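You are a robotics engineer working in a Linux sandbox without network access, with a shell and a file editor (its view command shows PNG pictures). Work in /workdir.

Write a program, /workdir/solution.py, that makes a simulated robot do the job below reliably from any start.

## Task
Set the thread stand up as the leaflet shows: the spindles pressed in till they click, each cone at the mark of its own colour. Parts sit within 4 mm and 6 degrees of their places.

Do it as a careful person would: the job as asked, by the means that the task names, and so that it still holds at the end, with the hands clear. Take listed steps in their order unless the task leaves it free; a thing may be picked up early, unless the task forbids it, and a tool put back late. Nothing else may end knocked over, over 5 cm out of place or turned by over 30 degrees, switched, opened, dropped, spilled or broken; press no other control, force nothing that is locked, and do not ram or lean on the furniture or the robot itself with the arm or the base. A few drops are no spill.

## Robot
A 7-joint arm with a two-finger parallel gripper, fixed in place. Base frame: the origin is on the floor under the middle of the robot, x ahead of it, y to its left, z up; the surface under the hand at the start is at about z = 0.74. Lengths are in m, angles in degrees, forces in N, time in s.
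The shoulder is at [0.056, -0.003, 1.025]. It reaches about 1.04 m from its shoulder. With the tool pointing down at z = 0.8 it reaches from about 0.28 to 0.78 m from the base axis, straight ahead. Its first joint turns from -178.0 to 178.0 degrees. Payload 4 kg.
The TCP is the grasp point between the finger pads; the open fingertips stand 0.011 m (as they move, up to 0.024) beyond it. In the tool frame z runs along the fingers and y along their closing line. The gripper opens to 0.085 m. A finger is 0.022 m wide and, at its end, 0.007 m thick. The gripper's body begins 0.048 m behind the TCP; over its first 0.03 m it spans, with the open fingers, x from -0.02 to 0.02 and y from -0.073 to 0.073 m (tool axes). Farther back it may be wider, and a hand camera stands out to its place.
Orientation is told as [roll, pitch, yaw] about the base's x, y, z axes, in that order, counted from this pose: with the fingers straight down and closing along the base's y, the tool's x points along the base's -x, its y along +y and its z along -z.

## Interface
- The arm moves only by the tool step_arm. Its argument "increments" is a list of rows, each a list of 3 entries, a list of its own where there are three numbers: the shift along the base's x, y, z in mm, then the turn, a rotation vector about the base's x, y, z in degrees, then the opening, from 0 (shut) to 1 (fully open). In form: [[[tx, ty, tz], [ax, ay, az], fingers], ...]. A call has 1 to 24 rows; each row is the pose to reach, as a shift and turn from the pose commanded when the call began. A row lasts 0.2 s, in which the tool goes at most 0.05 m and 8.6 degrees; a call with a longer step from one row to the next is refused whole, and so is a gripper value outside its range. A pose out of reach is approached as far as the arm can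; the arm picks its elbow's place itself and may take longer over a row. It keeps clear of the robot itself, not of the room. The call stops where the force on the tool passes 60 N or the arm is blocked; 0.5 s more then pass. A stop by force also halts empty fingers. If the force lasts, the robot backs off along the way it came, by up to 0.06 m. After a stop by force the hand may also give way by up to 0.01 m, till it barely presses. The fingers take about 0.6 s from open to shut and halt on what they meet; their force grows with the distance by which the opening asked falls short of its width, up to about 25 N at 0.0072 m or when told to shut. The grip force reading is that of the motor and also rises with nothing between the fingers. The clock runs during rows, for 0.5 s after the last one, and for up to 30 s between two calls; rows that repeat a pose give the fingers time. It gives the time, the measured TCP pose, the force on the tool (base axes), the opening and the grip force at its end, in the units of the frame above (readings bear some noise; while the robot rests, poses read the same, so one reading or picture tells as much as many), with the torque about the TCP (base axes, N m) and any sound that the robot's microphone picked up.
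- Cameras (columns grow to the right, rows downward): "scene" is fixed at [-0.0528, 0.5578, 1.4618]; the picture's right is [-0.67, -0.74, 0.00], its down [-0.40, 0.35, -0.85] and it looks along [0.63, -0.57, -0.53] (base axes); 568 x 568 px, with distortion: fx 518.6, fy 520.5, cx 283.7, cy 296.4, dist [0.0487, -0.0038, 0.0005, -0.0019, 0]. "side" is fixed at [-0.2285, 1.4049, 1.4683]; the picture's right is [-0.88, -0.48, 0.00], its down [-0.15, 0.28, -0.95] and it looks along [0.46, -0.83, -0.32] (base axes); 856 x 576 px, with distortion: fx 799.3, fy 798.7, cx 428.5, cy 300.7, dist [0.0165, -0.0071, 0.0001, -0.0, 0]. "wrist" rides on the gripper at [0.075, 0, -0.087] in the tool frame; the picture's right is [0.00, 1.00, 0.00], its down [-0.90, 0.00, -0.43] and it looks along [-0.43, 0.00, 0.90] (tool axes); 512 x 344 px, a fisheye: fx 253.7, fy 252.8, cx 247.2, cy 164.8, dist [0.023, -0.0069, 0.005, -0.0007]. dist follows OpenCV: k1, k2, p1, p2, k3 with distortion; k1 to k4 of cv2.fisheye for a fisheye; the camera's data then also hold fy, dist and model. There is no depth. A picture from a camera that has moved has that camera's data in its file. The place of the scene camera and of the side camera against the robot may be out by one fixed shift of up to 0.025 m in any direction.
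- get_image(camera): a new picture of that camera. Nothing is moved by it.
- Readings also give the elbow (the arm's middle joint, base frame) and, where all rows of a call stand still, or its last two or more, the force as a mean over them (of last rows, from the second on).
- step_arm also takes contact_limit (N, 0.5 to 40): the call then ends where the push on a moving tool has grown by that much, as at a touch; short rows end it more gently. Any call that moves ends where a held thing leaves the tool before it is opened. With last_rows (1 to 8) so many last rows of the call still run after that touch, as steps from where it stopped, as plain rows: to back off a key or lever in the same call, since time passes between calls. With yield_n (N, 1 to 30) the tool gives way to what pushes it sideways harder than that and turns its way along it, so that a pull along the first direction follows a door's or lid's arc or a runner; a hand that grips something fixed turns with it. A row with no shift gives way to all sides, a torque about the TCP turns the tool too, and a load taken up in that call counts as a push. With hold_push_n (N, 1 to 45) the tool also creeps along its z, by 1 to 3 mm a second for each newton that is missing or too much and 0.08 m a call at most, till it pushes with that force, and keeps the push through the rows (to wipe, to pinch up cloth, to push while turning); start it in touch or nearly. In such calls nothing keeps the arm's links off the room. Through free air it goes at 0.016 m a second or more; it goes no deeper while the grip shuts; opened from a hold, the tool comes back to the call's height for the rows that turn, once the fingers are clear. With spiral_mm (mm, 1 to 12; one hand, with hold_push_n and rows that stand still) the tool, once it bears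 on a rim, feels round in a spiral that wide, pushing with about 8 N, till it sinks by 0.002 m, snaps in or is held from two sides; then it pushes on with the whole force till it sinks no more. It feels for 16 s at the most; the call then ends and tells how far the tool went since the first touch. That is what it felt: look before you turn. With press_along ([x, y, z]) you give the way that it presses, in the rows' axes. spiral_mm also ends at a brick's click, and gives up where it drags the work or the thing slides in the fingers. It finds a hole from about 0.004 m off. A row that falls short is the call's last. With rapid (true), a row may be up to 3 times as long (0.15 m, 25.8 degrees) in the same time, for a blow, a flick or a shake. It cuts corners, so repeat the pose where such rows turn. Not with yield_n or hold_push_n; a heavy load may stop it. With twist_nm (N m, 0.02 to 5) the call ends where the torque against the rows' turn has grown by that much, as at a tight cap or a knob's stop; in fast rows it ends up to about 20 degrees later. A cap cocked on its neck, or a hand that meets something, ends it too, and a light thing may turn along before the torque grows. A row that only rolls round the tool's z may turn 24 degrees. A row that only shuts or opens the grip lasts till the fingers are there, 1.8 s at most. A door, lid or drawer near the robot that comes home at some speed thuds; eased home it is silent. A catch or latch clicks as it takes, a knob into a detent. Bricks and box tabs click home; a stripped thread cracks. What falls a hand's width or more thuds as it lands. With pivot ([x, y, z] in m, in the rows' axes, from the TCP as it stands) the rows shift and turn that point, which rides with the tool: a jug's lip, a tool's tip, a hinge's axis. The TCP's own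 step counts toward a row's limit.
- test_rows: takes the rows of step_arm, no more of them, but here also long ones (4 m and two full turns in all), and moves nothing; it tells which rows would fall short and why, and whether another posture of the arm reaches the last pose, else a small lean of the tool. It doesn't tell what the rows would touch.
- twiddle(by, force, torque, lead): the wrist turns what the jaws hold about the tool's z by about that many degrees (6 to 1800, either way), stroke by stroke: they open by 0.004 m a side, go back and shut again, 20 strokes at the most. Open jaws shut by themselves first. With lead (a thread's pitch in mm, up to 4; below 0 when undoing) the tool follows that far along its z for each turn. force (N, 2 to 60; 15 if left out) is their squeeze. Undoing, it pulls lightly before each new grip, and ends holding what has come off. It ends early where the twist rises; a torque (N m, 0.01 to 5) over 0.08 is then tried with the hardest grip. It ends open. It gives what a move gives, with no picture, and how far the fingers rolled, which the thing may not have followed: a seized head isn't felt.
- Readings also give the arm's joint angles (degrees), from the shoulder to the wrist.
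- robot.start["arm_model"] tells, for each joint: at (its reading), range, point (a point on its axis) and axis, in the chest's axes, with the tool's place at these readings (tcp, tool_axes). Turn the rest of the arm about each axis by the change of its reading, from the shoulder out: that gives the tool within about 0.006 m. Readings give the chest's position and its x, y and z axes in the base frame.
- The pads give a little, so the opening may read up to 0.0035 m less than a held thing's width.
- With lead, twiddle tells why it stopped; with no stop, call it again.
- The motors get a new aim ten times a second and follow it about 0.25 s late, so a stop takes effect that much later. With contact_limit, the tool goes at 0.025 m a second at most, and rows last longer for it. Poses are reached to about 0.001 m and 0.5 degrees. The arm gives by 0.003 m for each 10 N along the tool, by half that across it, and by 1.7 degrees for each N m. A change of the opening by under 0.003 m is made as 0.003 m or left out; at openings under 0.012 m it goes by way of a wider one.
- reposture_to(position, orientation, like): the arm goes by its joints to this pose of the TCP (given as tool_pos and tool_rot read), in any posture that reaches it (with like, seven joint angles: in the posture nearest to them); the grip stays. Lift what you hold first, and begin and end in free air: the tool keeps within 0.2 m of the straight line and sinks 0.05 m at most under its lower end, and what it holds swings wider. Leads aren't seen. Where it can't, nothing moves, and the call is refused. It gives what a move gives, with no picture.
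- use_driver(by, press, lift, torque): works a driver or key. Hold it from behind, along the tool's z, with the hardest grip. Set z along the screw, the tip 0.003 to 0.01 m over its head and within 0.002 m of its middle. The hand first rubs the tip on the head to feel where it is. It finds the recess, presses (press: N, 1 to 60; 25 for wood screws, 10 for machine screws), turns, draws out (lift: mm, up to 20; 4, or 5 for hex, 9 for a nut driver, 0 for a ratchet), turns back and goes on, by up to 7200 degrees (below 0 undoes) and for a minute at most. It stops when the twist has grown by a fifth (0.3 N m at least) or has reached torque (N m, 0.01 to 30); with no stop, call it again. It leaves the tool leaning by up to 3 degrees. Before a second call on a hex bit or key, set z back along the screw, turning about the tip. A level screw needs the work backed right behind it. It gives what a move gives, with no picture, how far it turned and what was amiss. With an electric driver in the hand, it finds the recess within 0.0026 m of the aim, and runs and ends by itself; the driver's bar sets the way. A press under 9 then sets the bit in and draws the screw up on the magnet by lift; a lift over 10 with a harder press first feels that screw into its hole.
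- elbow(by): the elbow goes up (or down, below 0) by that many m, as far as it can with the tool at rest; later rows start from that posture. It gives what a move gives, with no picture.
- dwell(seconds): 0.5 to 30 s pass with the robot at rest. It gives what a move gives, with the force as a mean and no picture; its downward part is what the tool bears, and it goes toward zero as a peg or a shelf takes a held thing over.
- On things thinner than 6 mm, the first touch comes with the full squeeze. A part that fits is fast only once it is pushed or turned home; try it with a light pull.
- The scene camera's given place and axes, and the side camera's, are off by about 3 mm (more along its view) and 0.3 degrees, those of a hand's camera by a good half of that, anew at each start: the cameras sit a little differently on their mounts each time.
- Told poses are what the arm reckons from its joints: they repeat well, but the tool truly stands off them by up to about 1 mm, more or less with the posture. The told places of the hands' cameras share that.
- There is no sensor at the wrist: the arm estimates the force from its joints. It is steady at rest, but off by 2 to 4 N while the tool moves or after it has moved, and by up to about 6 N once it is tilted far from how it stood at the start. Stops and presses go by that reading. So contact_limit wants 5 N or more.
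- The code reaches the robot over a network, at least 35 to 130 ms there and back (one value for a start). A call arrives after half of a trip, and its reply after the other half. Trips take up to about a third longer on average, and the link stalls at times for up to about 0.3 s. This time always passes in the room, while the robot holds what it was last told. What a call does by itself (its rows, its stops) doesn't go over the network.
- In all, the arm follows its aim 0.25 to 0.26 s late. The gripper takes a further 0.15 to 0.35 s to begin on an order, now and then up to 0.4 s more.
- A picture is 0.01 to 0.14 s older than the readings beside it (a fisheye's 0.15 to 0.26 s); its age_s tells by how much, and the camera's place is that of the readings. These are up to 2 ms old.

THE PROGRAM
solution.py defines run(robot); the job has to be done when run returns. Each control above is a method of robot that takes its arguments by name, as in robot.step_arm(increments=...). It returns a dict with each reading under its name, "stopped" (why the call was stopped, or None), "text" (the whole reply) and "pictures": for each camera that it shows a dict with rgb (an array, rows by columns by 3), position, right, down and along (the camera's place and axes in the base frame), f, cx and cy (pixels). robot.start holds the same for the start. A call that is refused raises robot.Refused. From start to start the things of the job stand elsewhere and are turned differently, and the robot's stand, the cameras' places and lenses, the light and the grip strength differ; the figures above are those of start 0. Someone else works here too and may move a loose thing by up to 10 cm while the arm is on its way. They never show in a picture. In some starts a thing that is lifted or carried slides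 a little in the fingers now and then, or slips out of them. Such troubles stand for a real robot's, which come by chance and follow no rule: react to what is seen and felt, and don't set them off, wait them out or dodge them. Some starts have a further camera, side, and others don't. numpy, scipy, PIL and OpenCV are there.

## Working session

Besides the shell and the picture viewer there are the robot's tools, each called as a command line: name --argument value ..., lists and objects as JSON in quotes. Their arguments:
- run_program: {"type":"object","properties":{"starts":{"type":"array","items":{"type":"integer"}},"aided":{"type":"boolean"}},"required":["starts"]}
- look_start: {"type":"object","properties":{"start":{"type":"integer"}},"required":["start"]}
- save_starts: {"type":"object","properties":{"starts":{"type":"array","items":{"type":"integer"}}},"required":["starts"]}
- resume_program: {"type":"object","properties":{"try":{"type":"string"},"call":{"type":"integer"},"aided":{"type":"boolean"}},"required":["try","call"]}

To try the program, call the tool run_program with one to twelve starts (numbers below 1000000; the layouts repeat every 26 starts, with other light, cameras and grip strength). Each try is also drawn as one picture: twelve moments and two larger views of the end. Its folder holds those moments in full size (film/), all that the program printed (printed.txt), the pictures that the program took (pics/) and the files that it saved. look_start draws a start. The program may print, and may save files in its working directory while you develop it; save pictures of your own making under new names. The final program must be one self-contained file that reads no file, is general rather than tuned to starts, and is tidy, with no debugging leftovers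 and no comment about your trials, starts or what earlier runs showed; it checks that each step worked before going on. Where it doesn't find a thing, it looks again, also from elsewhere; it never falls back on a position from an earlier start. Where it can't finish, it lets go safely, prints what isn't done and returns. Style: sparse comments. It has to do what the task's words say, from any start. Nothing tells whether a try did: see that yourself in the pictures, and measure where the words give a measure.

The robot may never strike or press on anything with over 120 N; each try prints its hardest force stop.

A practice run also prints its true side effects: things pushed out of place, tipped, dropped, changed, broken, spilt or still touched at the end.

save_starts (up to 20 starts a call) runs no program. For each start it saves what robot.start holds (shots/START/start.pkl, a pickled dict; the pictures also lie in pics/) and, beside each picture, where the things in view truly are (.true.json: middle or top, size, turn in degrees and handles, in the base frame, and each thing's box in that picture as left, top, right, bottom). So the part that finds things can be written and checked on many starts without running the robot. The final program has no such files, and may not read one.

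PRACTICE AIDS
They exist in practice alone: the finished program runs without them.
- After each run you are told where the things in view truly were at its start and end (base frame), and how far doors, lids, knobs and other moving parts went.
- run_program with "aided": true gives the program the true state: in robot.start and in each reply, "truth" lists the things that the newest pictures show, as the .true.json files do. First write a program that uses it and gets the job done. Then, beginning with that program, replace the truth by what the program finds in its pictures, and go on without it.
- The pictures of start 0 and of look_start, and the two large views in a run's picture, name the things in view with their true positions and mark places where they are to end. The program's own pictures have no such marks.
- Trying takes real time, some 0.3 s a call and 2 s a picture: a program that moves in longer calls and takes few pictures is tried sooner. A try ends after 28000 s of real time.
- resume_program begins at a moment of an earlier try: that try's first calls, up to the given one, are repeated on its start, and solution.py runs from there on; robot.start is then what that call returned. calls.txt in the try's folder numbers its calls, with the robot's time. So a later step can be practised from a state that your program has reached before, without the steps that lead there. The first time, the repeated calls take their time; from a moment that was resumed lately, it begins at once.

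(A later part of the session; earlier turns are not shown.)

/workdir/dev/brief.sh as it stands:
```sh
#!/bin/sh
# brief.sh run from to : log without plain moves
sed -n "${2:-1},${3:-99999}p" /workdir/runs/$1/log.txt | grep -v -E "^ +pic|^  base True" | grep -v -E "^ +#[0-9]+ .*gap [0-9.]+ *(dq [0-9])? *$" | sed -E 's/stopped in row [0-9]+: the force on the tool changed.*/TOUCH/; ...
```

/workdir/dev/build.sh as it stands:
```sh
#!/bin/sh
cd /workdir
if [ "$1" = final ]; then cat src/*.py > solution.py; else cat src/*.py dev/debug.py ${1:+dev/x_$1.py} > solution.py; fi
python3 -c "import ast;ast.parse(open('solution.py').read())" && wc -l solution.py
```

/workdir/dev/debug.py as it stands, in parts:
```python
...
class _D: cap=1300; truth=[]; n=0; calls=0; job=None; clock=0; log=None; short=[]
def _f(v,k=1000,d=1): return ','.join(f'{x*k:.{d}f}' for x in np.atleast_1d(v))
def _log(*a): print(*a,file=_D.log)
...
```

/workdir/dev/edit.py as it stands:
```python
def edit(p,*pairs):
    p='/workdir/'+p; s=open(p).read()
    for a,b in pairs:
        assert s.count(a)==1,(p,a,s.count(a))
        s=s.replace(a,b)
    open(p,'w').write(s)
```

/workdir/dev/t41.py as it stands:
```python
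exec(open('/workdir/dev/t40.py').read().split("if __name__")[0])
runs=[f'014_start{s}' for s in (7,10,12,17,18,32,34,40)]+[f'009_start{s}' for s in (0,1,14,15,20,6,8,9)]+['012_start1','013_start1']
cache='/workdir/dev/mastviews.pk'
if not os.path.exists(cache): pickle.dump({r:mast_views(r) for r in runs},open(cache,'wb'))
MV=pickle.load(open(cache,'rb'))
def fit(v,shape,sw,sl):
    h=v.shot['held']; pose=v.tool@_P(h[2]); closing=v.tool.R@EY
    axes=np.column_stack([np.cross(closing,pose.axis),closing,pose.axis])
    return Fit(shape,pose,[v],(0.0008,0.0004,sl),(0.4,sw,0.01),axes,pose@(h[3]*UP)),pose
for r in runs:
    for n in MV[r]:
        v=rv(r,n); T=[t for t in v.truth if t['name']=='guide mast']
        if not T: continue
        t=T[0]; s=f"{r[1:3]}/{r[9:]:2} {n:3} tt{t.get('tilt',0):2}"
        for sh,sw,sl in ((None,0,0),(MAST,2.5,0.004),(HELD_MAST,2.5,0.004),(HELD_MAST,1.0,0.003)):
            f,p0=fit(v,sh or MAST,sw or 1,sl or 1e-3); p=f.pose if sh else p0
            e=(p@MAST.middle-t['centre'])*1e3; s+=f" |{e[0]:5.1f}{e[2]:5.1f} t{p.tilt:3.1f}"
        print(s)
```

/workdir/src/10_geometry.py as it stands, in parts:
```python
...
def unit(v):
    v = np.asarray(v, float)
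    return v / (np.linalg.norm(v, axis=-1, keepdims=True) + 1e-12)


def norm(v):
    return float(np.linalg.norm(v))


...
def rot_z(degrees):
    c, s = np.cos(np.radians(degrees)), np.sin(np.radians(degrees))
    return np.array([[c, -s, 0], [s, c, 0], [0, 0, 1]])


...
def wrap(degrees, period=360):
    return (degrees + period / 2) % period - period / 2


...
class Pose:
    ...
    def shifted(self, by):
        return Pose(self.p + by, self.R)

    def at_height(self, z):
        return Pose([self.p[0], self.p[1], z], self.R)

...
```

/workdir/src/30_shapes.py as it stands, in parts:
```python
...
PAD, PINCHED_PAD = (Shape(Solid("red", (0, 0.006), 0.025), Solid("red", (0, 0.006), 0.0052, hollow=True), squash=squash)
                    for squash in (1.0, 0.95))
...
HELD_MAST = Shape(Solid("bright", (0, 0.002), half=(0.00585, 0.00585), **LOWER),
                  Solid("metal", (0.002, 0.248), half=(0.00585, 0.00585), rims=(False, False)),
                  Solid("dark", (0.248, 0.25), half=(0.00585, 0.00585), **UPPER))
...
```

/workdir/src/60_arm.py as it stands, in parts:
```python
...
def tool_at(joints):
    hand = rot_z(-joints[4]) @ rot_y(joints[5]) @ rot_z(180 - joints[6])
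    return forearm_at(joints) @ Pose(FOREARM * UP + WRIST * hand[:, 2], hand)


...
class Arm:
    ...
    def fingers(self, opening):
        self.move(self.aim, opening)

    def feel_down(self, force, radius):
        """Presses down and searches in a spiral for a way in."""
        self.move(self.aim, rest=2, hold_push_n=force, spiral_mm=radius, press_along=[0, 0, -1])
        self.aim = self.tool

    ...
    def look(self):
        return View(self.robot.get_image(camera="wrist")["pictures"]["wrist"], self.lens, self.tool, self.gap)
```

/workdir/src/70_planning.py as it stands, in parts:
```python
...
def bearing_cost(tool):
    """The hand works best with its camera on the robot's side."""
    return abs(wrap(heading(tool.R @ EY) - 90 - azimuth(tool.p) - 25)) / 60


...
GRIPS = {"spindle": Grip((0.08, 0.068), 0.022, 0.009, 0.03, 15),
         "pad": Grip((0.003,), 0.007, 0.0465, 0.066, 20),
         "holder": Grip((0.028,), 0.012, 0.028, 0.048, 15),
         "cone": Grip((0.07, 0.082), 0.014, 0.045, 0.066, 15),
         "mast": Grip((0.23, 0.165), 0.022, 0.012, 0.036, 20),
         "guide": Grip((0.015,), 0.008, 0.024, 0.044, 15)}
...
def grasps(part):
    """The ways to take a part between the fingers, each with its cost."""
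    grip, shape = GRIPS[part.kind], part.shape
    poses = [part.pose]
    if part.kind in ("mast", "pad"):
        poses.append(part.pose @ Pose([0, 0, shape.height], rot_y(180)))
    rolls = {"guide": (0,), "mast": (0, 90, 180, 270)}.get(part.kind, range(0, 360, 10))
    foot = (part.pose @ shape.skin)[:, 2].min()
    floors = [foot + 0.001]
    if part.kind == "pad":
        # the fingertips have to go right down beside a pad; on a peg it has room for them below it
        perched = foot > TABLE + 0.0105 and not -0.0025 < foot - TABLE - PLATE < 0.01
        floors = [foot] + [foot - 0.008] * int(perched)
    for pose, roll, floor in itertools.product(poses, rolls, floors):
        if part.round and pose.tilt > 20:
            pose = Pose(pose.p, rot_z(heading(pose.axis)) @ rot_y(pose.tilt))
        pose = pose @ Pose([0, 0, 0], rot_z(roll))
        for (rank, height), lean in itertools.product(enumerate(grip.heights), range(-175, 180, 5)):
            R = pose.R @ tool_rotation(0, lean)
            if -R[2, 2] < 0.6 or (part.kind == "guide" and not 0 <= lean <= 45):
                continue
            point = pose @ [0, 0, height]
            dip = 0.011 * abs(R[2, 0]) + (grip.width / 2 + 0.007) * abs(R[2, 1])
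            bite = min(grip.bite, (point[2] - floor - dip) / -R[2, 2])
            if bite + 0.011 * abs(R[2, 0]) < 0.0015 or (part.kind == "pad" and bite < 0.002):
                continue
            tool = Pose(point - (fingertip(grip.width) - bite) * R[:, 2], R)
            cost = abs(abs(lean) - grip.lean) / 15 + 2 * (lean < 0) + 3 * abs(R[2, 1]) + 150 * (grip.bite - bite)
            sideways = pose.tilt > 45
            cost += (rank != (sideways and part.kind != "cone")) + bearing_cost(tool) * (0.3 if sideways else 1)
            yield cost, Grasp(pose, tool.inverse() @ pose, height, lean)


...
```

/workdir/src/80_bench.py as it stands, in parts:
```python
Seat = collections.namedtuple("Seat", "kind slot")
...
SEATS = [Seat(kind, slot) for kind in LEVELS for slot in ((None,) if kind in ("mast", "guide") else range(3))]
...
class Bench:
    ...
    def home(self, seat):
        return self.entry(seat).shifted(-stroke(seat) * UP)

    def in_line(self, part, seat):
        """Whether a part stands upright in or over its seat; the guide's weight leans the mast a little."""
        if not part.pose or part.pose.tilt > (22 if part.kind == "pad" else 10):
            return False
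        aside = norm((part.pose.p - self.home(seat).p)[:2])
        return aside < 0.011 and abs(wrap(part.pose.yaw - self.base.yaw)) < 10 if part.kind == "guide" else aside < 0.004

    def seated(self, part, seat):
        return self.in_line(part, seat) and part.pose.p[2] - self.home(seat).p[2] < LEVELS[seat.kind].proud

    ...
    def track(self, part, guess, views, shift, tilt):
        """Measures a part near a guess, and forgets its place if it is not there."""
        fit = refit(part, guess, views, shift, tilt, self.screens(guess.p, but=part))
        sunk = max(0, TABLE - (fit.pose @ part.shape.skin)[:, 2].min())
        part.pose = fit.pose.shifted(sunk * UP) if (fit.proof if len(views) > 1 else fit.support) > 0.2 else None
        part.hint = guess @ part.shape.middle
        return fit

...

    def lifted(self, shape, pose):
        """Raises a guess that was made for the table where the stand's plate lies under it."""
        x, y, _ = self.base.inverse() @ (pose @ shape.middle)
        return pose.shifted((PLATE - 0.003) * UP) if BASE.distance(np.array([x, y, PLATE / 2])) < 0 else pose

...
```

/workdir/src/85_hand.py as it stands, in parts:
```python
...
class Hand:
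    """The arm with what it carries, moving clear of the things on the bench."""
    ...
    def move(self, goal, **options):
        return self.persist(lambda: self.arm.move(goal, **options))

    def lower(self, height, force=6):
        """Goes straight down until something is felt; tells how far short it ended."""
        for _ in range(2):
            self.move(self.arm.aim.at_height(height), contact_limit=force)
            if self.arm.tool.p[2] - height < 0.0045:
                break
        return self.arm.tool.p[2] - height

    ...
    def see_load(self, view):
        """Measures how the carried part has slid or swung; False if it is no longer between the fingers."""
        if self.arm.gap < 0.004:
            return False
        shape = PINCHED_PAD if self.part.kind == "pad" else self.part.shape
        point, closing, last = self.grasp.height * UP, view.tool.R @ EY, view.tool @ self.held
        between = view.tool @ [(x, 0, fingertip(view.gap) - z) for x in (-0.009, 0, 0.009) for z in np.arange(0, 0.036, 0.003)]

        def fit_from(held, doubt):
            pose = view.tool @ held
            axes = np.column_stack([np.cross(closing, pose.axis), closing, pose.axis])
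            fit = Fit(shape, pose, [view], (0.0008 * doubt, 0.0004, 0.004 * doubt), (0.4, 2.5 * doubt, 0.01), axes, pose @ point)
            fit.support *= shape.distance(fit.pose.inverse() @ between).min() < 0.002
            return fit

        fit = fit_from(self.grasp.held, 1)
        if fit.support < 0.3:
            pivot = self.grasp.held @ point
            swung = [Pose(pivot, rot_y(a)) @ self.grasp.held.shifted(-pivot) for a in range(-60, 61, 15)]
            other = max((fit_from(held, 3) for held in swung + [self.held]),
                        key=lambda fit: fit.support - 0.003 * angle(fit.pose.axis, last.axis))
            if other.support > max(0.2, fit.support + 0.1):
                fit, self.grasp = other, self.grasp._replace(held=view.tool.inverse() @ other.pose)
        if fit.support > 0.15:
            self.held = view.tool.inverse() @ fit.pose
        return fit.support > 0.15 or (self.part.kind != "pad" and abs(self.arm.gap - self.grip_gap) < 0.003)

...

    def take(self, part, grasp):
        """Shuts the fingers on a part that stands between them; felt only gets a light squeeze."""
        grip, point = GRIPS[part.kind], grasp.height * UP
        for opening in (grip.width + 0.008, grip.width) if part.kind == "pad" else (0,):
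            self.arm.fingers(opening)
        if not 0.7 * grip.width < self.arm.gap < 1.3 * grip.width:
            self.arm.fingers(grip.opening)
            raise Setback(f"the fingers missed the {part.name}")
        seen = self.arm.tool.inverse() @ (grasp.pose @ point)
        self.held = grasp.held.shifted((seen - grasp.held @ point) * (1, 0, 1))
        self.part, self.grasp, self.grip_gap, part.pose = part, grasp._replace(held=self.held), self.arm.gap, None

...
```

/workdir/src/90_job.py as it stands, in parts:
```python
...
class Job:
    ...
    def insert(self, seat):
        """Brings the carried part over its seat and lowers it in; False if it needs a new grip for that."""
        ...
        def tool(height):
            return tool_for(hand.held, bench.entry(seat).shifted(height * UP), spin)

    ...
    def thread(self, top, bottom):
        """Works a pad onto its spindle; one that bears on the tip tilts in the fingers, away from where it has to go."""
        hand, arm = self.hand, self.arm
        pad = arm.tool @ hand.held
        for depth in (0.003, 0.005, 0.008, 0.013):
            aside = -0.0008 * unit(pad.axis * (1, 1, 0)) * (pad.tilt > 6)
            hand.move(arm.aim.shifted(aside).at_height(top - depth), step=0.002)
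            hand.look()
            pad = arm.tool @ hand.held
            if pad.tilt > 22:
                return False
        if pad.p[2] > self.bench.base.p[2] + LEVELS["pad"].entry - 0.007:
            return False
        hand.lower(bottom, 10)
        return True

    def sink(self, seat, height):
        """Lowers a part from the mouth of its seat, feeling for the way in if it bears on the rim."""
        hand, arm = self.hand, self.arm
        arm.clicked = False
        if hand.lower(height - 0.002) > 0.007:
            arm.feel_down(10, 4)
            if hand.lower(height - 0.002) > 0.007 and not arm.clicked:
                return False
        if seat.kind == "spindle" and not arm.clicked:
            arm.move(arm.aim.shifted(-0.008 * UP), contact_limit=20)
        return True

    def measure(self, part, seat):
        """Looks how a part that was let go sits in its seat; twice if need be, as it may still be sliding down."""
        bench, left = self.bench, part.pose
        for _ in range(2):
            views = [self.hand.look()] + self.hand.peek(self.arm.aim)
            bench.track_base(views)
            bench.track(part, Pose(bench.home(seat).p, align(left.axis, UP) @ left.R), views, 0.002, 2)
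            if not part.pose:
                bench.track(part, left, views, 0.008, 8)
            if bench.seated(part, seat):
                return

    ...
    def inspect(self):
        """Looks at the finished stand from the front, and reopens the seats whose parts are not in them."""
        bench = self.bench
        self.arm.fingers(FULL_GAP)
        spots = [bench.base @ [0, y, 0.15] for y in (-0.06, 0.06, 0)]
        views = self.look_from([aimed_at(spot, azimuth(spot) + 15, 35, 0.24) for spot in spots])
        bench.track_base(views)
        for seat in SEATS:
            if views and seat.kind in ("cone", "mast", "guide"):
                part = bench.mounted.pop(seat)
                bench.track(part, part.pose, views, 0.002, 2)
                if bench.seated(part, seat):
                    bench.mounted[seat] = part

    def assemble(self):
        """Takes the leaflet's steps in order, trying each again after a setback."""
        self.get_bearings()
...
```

```bash
cd /workdir && for r in 17 18; do grep -n "detect pink" runs/014_start$r/log.txt | cut -c1-170; a=$(grep -n "cannot be gripped" runs/014_start$r/log.txt | head -1 | cut -d: -f1); dev/brief.sh 014_start$r $a $((a+150)) | grep -v "^ *#" | head -40; done
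```

```text
33:  detect pink cone at 745.1,154.2,767.3 tilt 94.2 head 68 ERR 0.1,1.2,-1.7 truetilt 96
515:  detect pink cone at 745.1,154.4,767.5 tilt 94.3 head 67 ERR 0.1,1.4,-1.5 truetilt 96
654:  detect pink cone at 508.5,-103.7,762.9 tilt 95.0 head 81 ERR 0.5,0.3,-0.1 truetilt 96
686:  detect pink cone at 518.3,-96.8,762.6 tilt 94.4 head 80 ERR 0.3,1.2,-0.4 truetilt 96
!! SETBACK the pink cone cannot be gripped where it is call 332
== search pink cone call 333
 go failed 745.1,154.2,950.0 room 50
 detect pink cone at 745.1,154.4,767.5 tilt 94.3 head 67 ERR 0.1,1.4,-1.5 tt 96
== mount teal cone ('cone', 2) try 1 t 528.9 call 340
 plan teal cone lean 15 h 0.07 at 687.4,175.1,799.3 tilt 0.4 ERR 0.4,2.1,-0.7 tt 0
 track teal cone proof 0.65 by 0.67,0.64 at 687.1,175.5,799.5 tilt 0.3 ERR 0.1,2.5,-0.5 tt 0 
 track teal cone proof 0.63 by 0.64,0.64,0.59 at 687.0,175.3,799.9 tilt 0.2 ERR 0.0,2.3,-0.1 tt 0 
 load True sup 0.59 fm 0.1,1.0,0.1 at 686.4,176.3,871.3 tilt 0.8 ERR 0.4,2.3,-0.7 tt 0 foot 686.0,175.7,817.3
 load True sup 0.56 fm -0.0,1.2,0.2 at 614.2,1.4,918.9 tilt 0.1 ERR 0.2,2.4,-0.1 tt 0 foot 614.1,1.3,864.9
 load True sup 0.57 fm 0.5,0.8,0.1 at 614.4,2.0,898.9 tilt 0.1 ERR 0.4,2.0,-0.1 tt 0 foot 614.3,2.0,844.9
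 sink from entry 614.8,2.2,839.5
 sink True short 0.0
 track teal cone proof 0.73 by 0.73,0.73 at 615.4,1.9,819.5 tilt 0.2 ERR 0.4,1.9,-0.5 tt 0 
 done Seat(kind='cone', slot=2) True clicked False
== mount yellow cone ('cone', 0) try 1 t 559.2 call 363
 plan yellow cone lean 15 h 0.07 at 732.5,281.8,799.5 tilt 0.1 ERR 0.5,1.8,-0.5 tt 0
 track yellow cone proof 0.68 by 0.74,0.66 at 732.3,282.2,799.5 tilt 0.1 ERR 0.3,2.2,-0.5 tt 0 
 track yellow cone proof 0.64 by 0.74,0.66,0.55 at 732.2,282.1,799.7 tilt 0.2 ERR 0.2,2.1,-0.3 tt 0 
 load True sup 0.53 fm 0.5,0.7,-0.1 at 731.4,283.0,870.7 tilt 0.8 ERR 0.4,2.0,-0.3 tt 0 foot 731.2,282.3,816.8
 load True sup 0.53 fm 1.1,0.8,0.1 at 613.7,-198.5,918.2 tilt 0.3 ERR 0.7,1.5,-0.8 tt 1 foot 613.5,-198.3,864.2
 load True sup 0.58 fm 1.3,0.9,-0.3 at 614.7,-198.7,899.6 tilt 0.3 ERR 0.7,1.3,-0.4 tt 1 foot 614.4,-198.5,845.6
 sink from entry 614.9,-198.7,839.8
 sink True short -0.6
 track yellow cone proof 0.66 by 0.69,0.66 at 615.5,-198.5,819.0 tilt 0.3 ERR 1.5,1.5,-1.0 tt 0 
 done Seat(kind='cone', slot=0) True clicked False
== mount pink cone ('cone', 1) try 2 t 588.1 call 385
 plan pink cone lean 85 h 0.07 at 745.1,154.4,767.5 tilt 94.3 head 67 ERR 0.1,1.4,-1.5 tt 96
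 track pink cone proof 0.61 by 0.61,0.61 at 744.6,155.0,767.6 tilt 95.0 head 67 ERR -0.4,2.0,-1.4 tt 96 
 track pink cone proof 0.56 by 0.56,0.55,0.56 at 744.3,154.9,767.9 tilt 95.1 head 67 ERR -0.7,1.9,-1.1 tt 96 
 load True sup 0.60 fm 0.0,0.3,-0.6 at 744.2,155.1,831.9 tilt 95.3 head 67 ERR 0.2,2.1,-1.1 tt 96 foot 723.1,105.6,836.9
== park call 396
 load True sup 0.58 fm 0.4,0.3,-0.0 at 474.4,-99.1,801.9 tilt 95.9 head 77 ERR 0.4,0.9,-1.1 tt 96 foot 461.9,-151.3,807.5
 done Seat(kind='cone', slot=1) False clicked False
== mount pink cone ('cone', 1) try 3 t 621.2 call 403
 plan pink cone lean 45 h 0.07 at 474.4,-99.7,761.5 tilt 95.9 head 77 ERR 0.4,0.3,-41.5 tt 96
 track pink cone proof 0.40 by 0.37,0.45 at 482.3,-101.5,763.3 tilt 94.6 head 79 ERR -0.7,1.5,0.3 tt 96 
 plan pink cone lean 45 h 0.07 at 482.3,-101.5,763.6 tilt 94.6 head 79 ERR -0.7,1.5,0.6 tt 96
 track pink cone proof 0.40 by 0.38,0.44 at 482.4,-101.6,763.5 tilt 94.8 head 79 ERR -0.6,1.4,0.5 tt 96 
 track pink cone proof 0.45 by 0.38,0.44,0.51 at 482.5,-101.8,763.1 tilt 95.0 head 79 ERR -0.5,1.2,0.1 tt 96 
40:  detect pink cone at 741.0,98.3,768.7 tilt 94.9 head 61 ERR 0.0,-1.7,-0.3 truetilt 96
535:  detect pink cone at 741.4,99.3,768.0 tilt 94.3 head 60 ERR 0.4,-0.7,-1.0 truetilt 96
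!! SETBACK the pink cone cannot be gripped where it is call 353
== search pink cone call 354
 go failed 741.0,98.3,950.0 room 50
 detect pink cone at 741.4,99.3,768.0 tilt 94.3 head 60 ERR 0.4,-0.7,-1.0 tt 96
== mount teal cone ('cone', 2) try 1 t 581.3 call 361
 plan teal cone lean 15 h 0.07 at 716.6,150.5,800.2 tilt 0.4 ERR -0.4,-1.5,0.2 tt 0
 track teal cone proof 0.64 by 0.70,0.62 at 716.8,151.4,800.3 tilt 0.2 ERR -0.2,-0.6,0.3 tt 0 
 track teal cone proof 0.61 by 0.67,0.63,0.52 at 716.6,151.3,800.2 tilt 0.4 ERR -0.4,-0.7,0.2 tt 0 
 load True sup 0.63 fm 0.0,-0.6,0.2 at 717.2,151.3,872.2 tilt 0.6 ERR 0.2,-0.7,0.2 tt 0 foot 716.7,151.1,818.2
 load True sup 0.59 fm -0.4,-1.0,-0.0 at 613.9,-51.0,919.1 tilt 0.1 ERR -0.1,-1.0,0.1 tt 0 foot 613.8,-51.1,865.1
 load True sup 0.60 fm -0.2,-0.6,0.3 at 613.4,-51.9,899.6 tilt 0.2 ERR -0.6,-0.9,-0.4 tt 0 foot 613.2,-52.0,845.6
 sink from entry 614.1,-51.4,840.3
 sink True short -0.3
 track teal cone proof 0.73 by 0.72,0.73 at 613.9,-51.6,820.3 tilt 0.1 ERR -0.1,-0.6,0.3 tt 0 
 done Seat(kind='cone', slot=2) True clicked False
== mount yellow cone ('cone', 0) try 1 t 610.8 call 384
 plan yellow cone lean 15 h 0.07 at 733.2,228.4,799.5 tilt 0.3 ERR 0.2,-1.6,-0.5 tt 0
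 track yellow cone proof 0.64 by 0.68,0.63 at 732.7,228.9,800.4 tilt 0.0 ERR -0.3,-1.1,0.4 tt 0 
 track yellow cone proof 0.62 by 0.66,0.64,0.52 at 732.4,228.9,800.8 tilt 0.1 ERR -0.6,-1.1,0.8 tt 0 
 load True sup 0.54 fm 0.3,-0.2,0.9 at 733.0,228.5,872.7 tilt 0.6 ERR -0.0,-0.5,-0.3 tt 0 foot 732.4,228.3,818.7
 load True sup 0.61 fm -0.8,-0.5,0.8 at 614.1,-251.0,920.0 tilt 0.3 ERR 0.1,-1.0,0.0 tt 1 foot 614.2,-250.8,866.0
 load True sup 0.61 fm -0.7,-0.5,0.7 at 614.2,-250.9,900.9 tilt 0.3 ERR 0.2,-0.9,-0.1 tt 1 foot 614.3,-250.6,846.9
 sink from entry 614.1,-251.1,840.3
 sink True short -0.6
 track yellow cone proof 0.73 by 0.74,0.73 at 614.3,-250.9,820.0 tilt 0.1 ERR 0.3,-0.9,0.0 tt 0 
 done Seat(kind='cone', slot=0) True clicked False
== mount pink cone ('cone', 1) try 2 t 638.5 call 406
 plan pink cone lean 65 h 0.07 at 741.4,99.3,768.0 tilt 94.3 head 60 ERR 0.4,-0.7,-1.0 tt 96
 track pink cone proof 0.44 by 0.45,0.43 at 741.1,99.2,769.3 tilt 92.8 head 61 ERR 0.1,-0.8,0.3 tt 96 
 track pink cone proof 0.42 by 0.45,0.41,0.41 at 741.0,99.1,769.1 tilt 93.4 head 61 ERR -0.0,-0.9,0.1 tt 96 
 load True sup 0.40 fm -0.3,-0.6,0.3 at 741.9,98.6,820.9 tilt 93.5 head 61 ERR -1.1,-1.4,-0.1 tt 95 foot 716.0,51.4,824.2
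 load True sup 0.37 fm -0.8,-1.2,0.6 at 614.3,-151.3,919.0 tilt 0.6 ERR -0.7,-0.3,-1.0 tt 2 foot 614.8,-151.4,865.0
 load True sup 0.42 fm -0.7,-1.0,-0.2 at 613.4,-150.5,900.1 tilt 0.3 ERR -0.6,-0.5,-0.9 tt 2 foot 613.2,-150.4,846.1
 sink from entry 613.8,-151.0,840.3
 sink True short -0.8
 track pink cone proof 0.47 by 0.46,0.49 at 612.7,-151.4,820.1 tilt 0.4 ERR -0.3,-0.4,0.1 tt 0 
 done Seat(kind='cone', slot=1) True clicked False
== mount mast ('mast', None) try 1 t 679.2 call 434
 plan mast lean 25 h 0.23 at 664.9,-416.3,871.3 tilt 0.1 yaw 11.2 ERR -1.1,-1.3,0.3 tt 0 trueyaw 13.0
 track mast proof 0.52 by 0.50,0.55 at 668.0,-415.6,868.6 tilt 0.4 yaw 13.8 ERR 2.0,-0.6,-2.4 tt 0 trueyaw 13.0 
```

```bash
cd /workdir && a=$(grep -n "mount pink cone ('cone', 1) try 3" runs/014_start17/log.txt | head -1 | cut -d: -f1); sed -n "$a,$((a+112))p" runs/014_start17/log.txt | grep -E "plan|load|SETB|==|left the|cone|step .*gap 4[0-9]" | sed -E 's/ len [0-9,]+//; s/^ +/ /' | cut -c1-165
```

```text
== mount pink cone ('cone', 1) try 3 t 621.2 call 403
 plan pink cone lean 45 h 0.07 at 474.4,-99.7,761.5 tilt 95.9 head 77 ERR 0.4,0.3,-41.5 truetilt 96
 track pink cone proof 0.40 by 0.37,0.45 at 482.3,-101.5,763.3 tilt 94.6 head 79 ERR -0.7,1.5,0.3 truetilt 96 
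 plan pink cone lean 45 h 0.07 at 482.3,-101.5,763.6 tilt 94.6 head 79 ERR -0.7,1.5,0.6 truetilt 96
 track pink cone proof 0.40 by 0.38,0.44 at 482.4,-101.6,763.5 tilt 94.8 head 79 ERR -0.6,1.4,0.5 truetilt 96 
 track pink cone proof 0.45 by 0.38,0.44,0.51 at 482.5,-101.8,763.1 tilt 95.0 head 79 ERR -0.5,1.2,0.1 truetilt 96 
 #418 t638 step 486.7,-80.8,766.5 r -0,50,79 F -0,-3,-0 gap 45.6    
 #419 t640 step 486.4,-80.5,826.2 r -0,50,79 F 1,-3,-2 gap 45.6    
 load True sup 0.47 foot moved 2.6,0.8,-2.1 at 481.4,-101.6,824.2 tilt 96.8 head 79 ERR -0.6,0.4,2.2 truetilt 96 foot 471.1,-154.2,830.6
 #421 t642 repo 498.5,-79.1,945.1 r -2,50,78 F 0,-1,3 gap 28.5  {'heard': 'thud'} the held thing left the tool; the commanded pose is now the measured o dq 8
 load False sup 0.47 foot moved 2.6,0.8,-2.1 at 492.4,-101.1,938.9 tilt 97.2 head 79 ERR -15.6,2.9,175.9 truetilt 96 foot 482.5,-153.7,945.7
!! SETBACK the pink cone slipped from the fingers call 424
== search pink cone call 425
 detect pink cone at 508.5,-103.7,762.9 tilt 95.0 head 81 ERR 0.5,0.3,-0.1 truetilt 96
== mount pink cone ('cone', 1) try 4 t 655.2 call 432
 plan pink cone lean 45 h 0.07 at 508.5,-103.7,762.9 tilt 95.0 head 81 ERR 0.5,0.3,-0.1 truetilt 96
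 track pink cone proof 0.38 by 0.36,0.43 at 507.6,-103.4,763.2 tilt 94.9 head 80 ERR -0.4,0.6,0.2 truetilt 96 
 track pink cone proof 0.44 by 0.37,0.43,0.50 at 507.6,-103.4,762.6 tilt 95.0 head 80 ERR -0.4,0.6,-0.4 truetilt 96 
 #441 t672 step 511.0,-82.0,766.5 r -0,50,80 F 0,-2,-2 gap 45.6    
 #442 t673 step 511.2,-82.6,826.5 r -0,50,80 F -0,-3,-2 gap 45.6    
 load True sup 0.02 foot moved 0.0,0.0,0.0 at 507.5,-104.0,823.4 tilt 95.1 head 80 ERR -10.5,-6.0,60.4 truetilt 96 foot 498.4,-157.0,828.2
 #444 t674 repo 511.2,-82.5,826.4 r -0,50,80 F -0,-3,-2 gap 0.0   the held thing left the tool; the commanded pose is now the measured o dq 20
 load False sup 0.02 foot moved 0.0,0.0,0.0 at 507.5,-103.9,823.3 tilt 95.1 head 80 ERR -10.5,-5.9,60.3 truetilt 96 foot 498.4,-156.9,828.1
!! SETBACK the pink cone slipped from the fingers call 447
== search pink cone call 448
 detect pink cone at 518.3,-96.8,762.6 tilt 94.4 head 80 ERR 0.3,1.2,-0.4 truetilt 96
== mount pink cone ('cone', 1) try 5 t 688.3 call 455
 plan pink cone lean 65 h 0.07 at 518.3,-96.8,762.6 tilt 94.4 head 80 ERR 0.3,1.2,-0.4 truetilt 96
 track pink cone proof 0.42 by 0.42,0.42 at 517.5,-97.4,763.1 tilt 93.5 head 80 ERR -0.5,0.6,0.1 truetilt 96 
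 track pink cone proof 0.40 by 0.41,0.41,0.36 at 517.4,-97.5,763.0 tilt 93.8 head 80 ERR -0.6,0.5,-0.0 truetilt 96 
 #468 t714 step 513.3,-71.4,777.7 r -33,25,66 F -0,-2,-1 gap 42.5    
 #469 t716 step 513.5,-71.4,829.7 r -33,25,66 F -0,-1,-3 gap 42.5    
 load True sup 0.38 foot moved -0.4,0.5,1.1 at 517.6,-97.7,814.6 tilt 93.6 head 80 ERR -0.4,0.3,-0.4 truetilt 96 foot 508.2,-150.8,818.0
 #474 t727 step 596.6,-102.8,942.7 r 0,-65,10 F -3,-2,-1 gap 42.5    
 load True sup 0.36 foot moved -0.1,0.8,1.1 at 614.8,-98.5,918.3 tilt 0.2 ERR -0.2,0.5,-0.7 truetilt 2 foot 614.9,-98.4,864.3
 #476 t729 step 596.5,-103.1,924.1 r 1,-65,10 F -2,-1,-1 gap 42.5    
 load True sup 0.38 foot moved 0.8,1.0,0.1 at 614.2,-98.6,899.3 tilt 0.8 ERR -0.8,0.4,-0.7 truetilt 2 foot 613.5,-98.6,845.3
 #478 t730 step 596.6,-104.5,921.8 r 0,-66,10 F -2,-1,-1 gap 42.5    
 #479 t734 step 597.1,-104.6,843.3 r 0,-66,10 F -2,-1,2 gap 41.8 {'contact_limit': 6}   
```

```bash
cd /workdir && for r in runs/009_start* runs/008* runs/014_start*; do awk -v r=$r '/^ plan .*cone/{split($0,a," "); t=0; for(i=1;i<=NF;i++) if($i=="tilt"){t=$(i+1);break}; if(t>20){last=$0; on=1} else on=0} on&&/^  load/{l=l" "$7} on&&(/SETBACK/||/^ done/){split(last,b," "); print r, "lean",b[5],"h",b[7],"tilt",b[11], "|",l,"|",substr($0,1,45); l=""; on=0}' $r/log.txt; done
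```

```text
runs/009_start15 lean 45 h 0.07 tilt 96.1 |  -1.7,0.3,1.8 2.3,0.9,-0.7 -1.4,0.8,1.8 |  done Seat(kind='cone', slot=0) True clicked 
runs/009_start20 lean 55 h 0.07 tilt 97.2 |  2.5,0.2,-0.5 5.8,0.1,2.2 5.2,-0.2,2.1 |  done Seat(kind='cone', slot=1) True clicked 
runs/009_start9 lean 45 h 0.07 tilt 96.4 |  -2.0,0.6,2.2 -1.6,-1.3,1.9 -1.9,-1.3,1.7 |  done Seat(kind='cone', slot=0) True clicked 
runs/008_start1 lean 60 h 0.07 tilt 95.9 |  -0.0,-0.3,0.8 | !! SETBACK there is no way to the place of th
runs/014_start12 lean 45 h 0.07 tilt 95.5 |  -3.2,0.7,3.2 -0.5,-0.2,0.2 -0.7,-0.8,0.0 |  done Seat(kind='cone', slot=0) True clicked 
runs/014_start17 lean 85 h 0.07 tilt 94.3 |  0.0,0.3,-0.6 0.4,0.3,-0.0 |  done Seat(kind='cone', slot=1) False clicked
runs/014_start17 lean 45 h 0.07 tilt 94.6 |  2.6,0.8,-2.1 2.6,0.8,-2.1 | !! SETBACK the pink cone slipped from the fin
runs/014_start17 lean 45 h 0.07 tilt 95.0 |  0.0,0.0,0.0 0.0,0.0,0.0 | !! SETBACK the pink cone slipped from the fin
runs/014_start17 lean 65 h 0.07 tilt 94.4 |  -0.4,0.5,1.1 -0.1,0.8,1.1 0.8,1.0,0.1 |  done Seat(kind='cone', slot=1) True clicked 
runs/014_start18 lean 65 h 0.07 tilt 94.3 |  -0.3,-0.6,0.3 -0.8,-1.2,0.6 -0.7,-1.0,-0.2 |  done Seat(kind='cone', slot=1) True clicked 
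runs/014_start32 lean 35 h 0.07 tilt 41.6 |  -0.7,-0.2,0.7 -0.8,0.1,1.2 -0.3,-0.3,1.1 |  done Seat(kind='cone', slot=1) True clicked 
runs/014_start40 lean 55 h 0.07 tilt 96.6 |  1.9,0.7,-0.6 -0.1,-0.2,0.9 -0.5,0.2,1.3 |  done Seat(kind='cone', slot=1) True clicked 
```

```bash
cd /workdir && python3 - <<'E'
import sys; sys.path.insert(0,'dev')
from edit import edit
edit('src/70_planning.py',('''            cost += (rank != (sideways and part.kind != "cone")) + bearing_cost(tool) * (0.3 if sideways else 1)
''','''            cost += (rank != (sideways and part.kind != "cone")) + bearing_cost(tool) * (0.3 if sideways else 1)
            cost += 20 * max(0, 0.8 + R[2, 2]) * sideways
'''))
edit('src/85_hand.py',('''        shape = PINCHED_PAD if self.part.kind == "pad" else self.part.shape
''','''        shape, swing = {"pad": (PINCHED_PAD, 2.5), "mast": (HELD_MAST, 1.5)}.get(self.part.kind, (self.part.shape, 2.5))
'''),('(0.4, 2.5 * doubt, 0.01)','(0.4, swing * doubt, 0.01)'),
('''        for opening in (grip.width + 0.008, grip.width) if part.kind == "pad" else (0,):
            self.arm.fingers(opening)
''','''        if part.kind == "pad":
            self.pinch(grip.width)
        else:
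            self.arm.fingers(0)
'''),
('''    def take(self, part, grasp):
        """Shuts the fingers on a part that stands between them; felt only gets a light squeeze."""
''','''    def pinch(self, width):
        """Gives felt a light squeeze, to just this width."""
        for _ in range(3):
            self.arm.fingers(width + 0.008)
            self.arm.fingers(width)
            if abs(self.arm.gap - width) < 0.0012:
                return

    def take(self, part, grasp):
        """Shuts the fingers on a part that stands between them."""
'''))
edit('src/90_job.py',('''            aside = -0.0008 * unit(pad.axis * (1, 1, 0)) * (pad.tilt > 6)
''','''            aside = -0.0008 * unit(pad.axis * (1, 1, 0)) * (pad.tilt > 6 and depth < 0.01)
'''),
('''        arm.clicked = False
        if hand.lower(height - 0.002) > 0.007:
            arm.feel_down(10, 4)
''','''        arm.clicked = False
        if seat.kind == "mast":
            return self.peck(height)
        if hand.lower(height - 0.002) > 0.007:
            arm.feel_down(10, 4)
'''),
('''    def measure(self, part, seat):
''','''    def peck(self, height):
        """Tries the mast at spots around its aim, as dragging it over the rim would only swing it in the fingers."""
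        hand, mouth = self.hand, self.arm.aim
        for spot in [mouth] + [mouth.shifted(rot_z(toward) @ [0.002, 0, 0]) for toward in (0, 180, 90, 270)]:
            if spot is not mouth:
                hand.move(self.arm.aim.at_height(mouth.p[2]))
                hand.move(spot)
            if hand.lower(height - 0.003) < 0.014:
                return True
        return False

    def measure(self, part, seat):
'''),
('''        for seat in SEATS:
            if views and seat.kind in ("cone", "mast", "guide"):
                part = bench.mounted.pop(seat)
                bench.track(part, part.pose, views, 0.002, 2)
                if bench.seated(part, seat):
                    bench.mounted[seat] = part
''','''        for seat in SEATS:
            if views and seat.kind in ("cone", "guide"):
                part = bench.mounted[seat]
                bench.track(part, part.pose, views, 0.002, 2)
                if not bench.seated(part, seat):
                    bench.reopen(seat)
        if Seat("guide", None) not in bench.mounted:
            bench.reopen(Seat("mast", None))
'''))
edit('src/80_bench.py',('''        aside = norm((part.pose.p - self.home(seat).p)[:2])
        return aside < 0.011 and abs(wrap(part.pose.yaw - self.base.yaw)) < 10 if part.kind == "guide" else aside < 0.004
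''','''        if part.kind == "guide" and abs(wrap(part.pose.yaw - self.base.yaw)) > 10:
            return False
        return norm((part.pose.p - self.home(seat).p)[:2]) < {"guide": 0.011, "mast": 0.008}.get(part.kind, 0.004)
'''),
('''    def lifted(self''','''    def reopen(self, seat):
        part = self.mounted.pop(seat)
        part.hint, part.pose = self.home(seat) @ part.shape.middle, None

    def lifted(self'''))
E
sed -i 's/((None,0,0),(MAST,2.5,0.004),(HELD_MAST,2.5,0.004),(HELD_MAST,1.0,0.003))/((HELD_MAST,1.5,0.004),(HELD_MAST,1.8,0.004))/' dev/t41.py; python3 dev/t41.py | awk '{print}' | paste - - | cut -c1-120; cat dev/x_mast.py
```

```text
14/7  140 tt 0 |  1.1  0.4 t0.2 |  1.1  0.4 t0.2	14/7  141 tt 0 |  1.1 -0.1 t0.1 |  1.1 -0.1 t0.1
14/7  142 tt 0 |  1.0  0.5 t0.2 |  1.0  0.5 t0.2	14/10 131 tt 0 | -1.0  0.4 t0.3 | -1.0  0.4 t0.3
14/10 132 tt 0 | -0.3  1.0 t0.2 | -0.3  1.0 t0.2	14/10 133 tt 0 | -0.8  1.2 t0.6 | -0.8  1.2 t0.6
14/12 124 tt 0 |  1.1 -0.3 t0.6 |  1.1 -0.3 t0.6	14/12 125 tt 0 |  0.5 -0.5 t0.2 |  0.5 -0.5 t0.2
14/12 126 tt 2 |  1.2 -0.3 t1.5 |  1.2 -0.3 t1.5	14/17 163 tt 0 |  1.7 -0.1 t0.2 |  1.7 -0.1 t0.2
14/17 164 tt 0 |  0.9  0.1 t0.3 |  0.9  0.1 t0.3	14/17 165 tt 0 |  1.0 -0.1 t0.3 |  1.0 -0.1 t0.3
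14/17 166 tt 1 |  0.4  0.6 t0.8 |  0.4  0.6 t0.9	14/17 167 tt 0 |  1.8 -2.8 t0.4 |  1.8 -2.8 t0.4
14/17 168 tt 3 |  2.6  0.4 t1.7 |  2.6  0.4 t1.7	14/17 169 tt 1 | -0.2  0.1 t0.2 | -0.2  0.0 t0.2
14/18 156 tt 0 |  0.6  0.3 t0.5 |  0.6  0.3 t0.5	14/18 157 tt 0 |  1.2  0.1 t0.2 |  1.1  0.1 t0.2
14/18 158 tt 2 |  0.5  0.0 t2.2 |  0.5 -0.0 t2.2	14/18 159 tt 0 |  0.5 -0.1 t0.4 |  0.5 -0.1 t0.4
14/18 160 tt 0 |  0.2  0.7 t0.4 |  0.2  0.7 t0.4	14/32 132 tt 0 |  0.5 -0.4 t0.5 |  0.5 -0.4 t0.5
14/32 133 tt 0 |  1.5 -2.9 t0.3 |  1.5 -2.9 t0.3	14/32 134 tt 2 |  1.0  0.4 t1.6 |  0.9  0.4 t1.6
14/34 129 tt 0 |  1.4 -0.5 t0.4 |  1.4 -0.5 t0.4	14/34 130 tt 0 |  1.7  0.3 t0.1 |  1.7  0.3 t0.1
14/34 131 tt 0 |  1.9  0.1 t0.2 |  1.9  0.1 t0.2	14/40 141 tt 0 |  0.9  0.6 t0.4 |  0.9  0.6 t0.4
14/40 142 tt 0 |  0.6  0.4 t0.0 |  0.6  0.4 t0.0	14/40 143 tt 0 |  0.3  0.7 t0.2 |  0.3  0.7 t0.2
09/0  122 tt 0 |  0.3  0.3 t0.2 |  0.3  0.3 t0.2	09/0  123 tt 0 |  0.4  0.0 t0.2 |  0.4  0.0 t0.2
09/0  124 tt 2 |  0.1 -0.1 t1.9 |  0.1 -0.1 t1.9	09/1  123 tt 0 |  0.3 -1.7 t0.4 |  0.3 -1.7 t0.4
09/1  124 tt 0 | -0.1 -1.2 t0.2 | -0.1 -1.2 t0.2	09/1  125 tt 0 |  0.0 -0.4 t0.2 |  0.0 -0.4 t0.2
09/15 130 tt 0 | -0.1  0.4 t0.3 | -0.1  0.4 t0.3	09/15 131 tt 0 | -1.0  0.4 t0.2 | -1.0  0.4 t0.2
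09/15 132 tt 2 | -0.6  0.9 t2.4 | -0.6  0.9 t2.4	09/20 123 tt 0 |  0.6  0.4 t0.2 |  0.6  0.4 t0.2
09/20 124 tt 0 |  0.5 -0.0 t0.3 |  0.5 -0.0 t0.3	09/20 125 tt 0 |  1.2 -0.6 t0.2 |  1.2 -0.6 t0.2
09/9  119 tt 0 |  1.9 -0.7 t0.2 |  1.9 -0.8 t0.2	09/9  120 tt 0 |  0.7  0.0 t0.2 |  0.7  0.0 t0.2
09/9  121 tt 0 |  0.6  0.2 t0.2 |  0.6  0.2 t0.2	13/1   16 tt 0 |  1.0 -0.4 t0.3 |  1.0 -0.4 t0.3
13/1   17 tt80 |  2.9159.8 t0.9 |  2.2159.8 t1.2	13/1   32 tt81 |  0.5 -4.1 t97.6 |  0.2 -7.0 t96.1
13/1   33 tt93 |  0.1  2.4 t88.9 |  0.6 -0.9 t87.1	13/1   45 tt90 |  1.6 -5.0 t86.5 |  1.7 -5.3 t85.9
13/1   46 tt176 |  0.4  1.3 t4.3 |  0.4  1.3 t4.3	13/1   47 tt179 |  0.2  0.9 t0.1 |  0.3  0.8 t0.1

_mount=Job.mount
def _T(tag): _log('   TRUTH',tag,[(t['name'],t['centre'],t.get('tilt')) for t in _D.truth if t['name'] in('guide mast','thread guide')])
def _mnt(s,part,seat):
    _mount(s,part,seat); _T('mounted')
    if seat.kind in('mast','guide'):
        s.arm.clicked=False
        s.hand.press(part.pose@(part.shape.height*UP),(20,45)); _log('  PRESS clicked',s.arm.clicked); s.measure(part,seat); _T('pressed')
Job.mount=_mnt
_sink=Job.sink
def _snk(s,seat,h):
    r=_sink(s,seat,h)
    if seat.kind=='guide':
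        a=s.arm.aim; s.arm.look(); _T('sunk')
        s.arm.move(a.shifted(.006*EX),contact_limit=8); s.arm.look(); _T('pushed'); s.arm.move(a,step=.003); s.arm.look(); _T('back')
    return r
Job.sink=_snk
_search=Job.search; _gb=Job.get_bearings
def _bear(s):
    Job.search=lambda s,p:None; _gb(s); Job.search=_search; B=s.bench; B.mounted={}
    for seat in SEATS[:12]:
        p=B.suited(seat)[0]; p.pose=B.home(seat); B.mounted[seat]=p
    B.racks=[r for r in B.racks if r[0] is RACKS['mast']]
Job.get_bearings=_bear
_D.cap=900
```

```bash
cd /workdir && cat > dev/x_drop.py <<'E'

_D.cap=2600; _leg=Hand.leg; _DROPS=['spindle','pad','holder','cone','mast','guide']; _skip={}
def _dleg(s,goal,joints):
    if s.part and s.part.kind in _DROPS and norm((goal.p-s.arm.aim.p)[:2])>0.08:
        rng=np.random.default_rng(int(abs(s.arm.tool.p.sum())*1e5)); k=s.part.kind
        _skip[k]=_skip.get(k,rng.integers(1,4) if k not in('mast','guide') else 1)-1
        if _skip[k]<=0:
            _DROPS.remove(k); q=s.arm.joints+rng.uniform(.1,.9)*(joints-s.arm.joints); _leg(s,tool_at(q),q)
            _log('!! TEST DROP',k,_f(s.arm.tool.p)); _D.short.append('testdrop'); s.arm.fingers(GRIPS[k].width+.004 if k!='pad' else .056); s.arm.fingers(0); s.look()
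    return _leg(s,goal,joints)
Hand.leg=_dleg
E
dev/build.sh drop
```

```text
1752 solution.py
```

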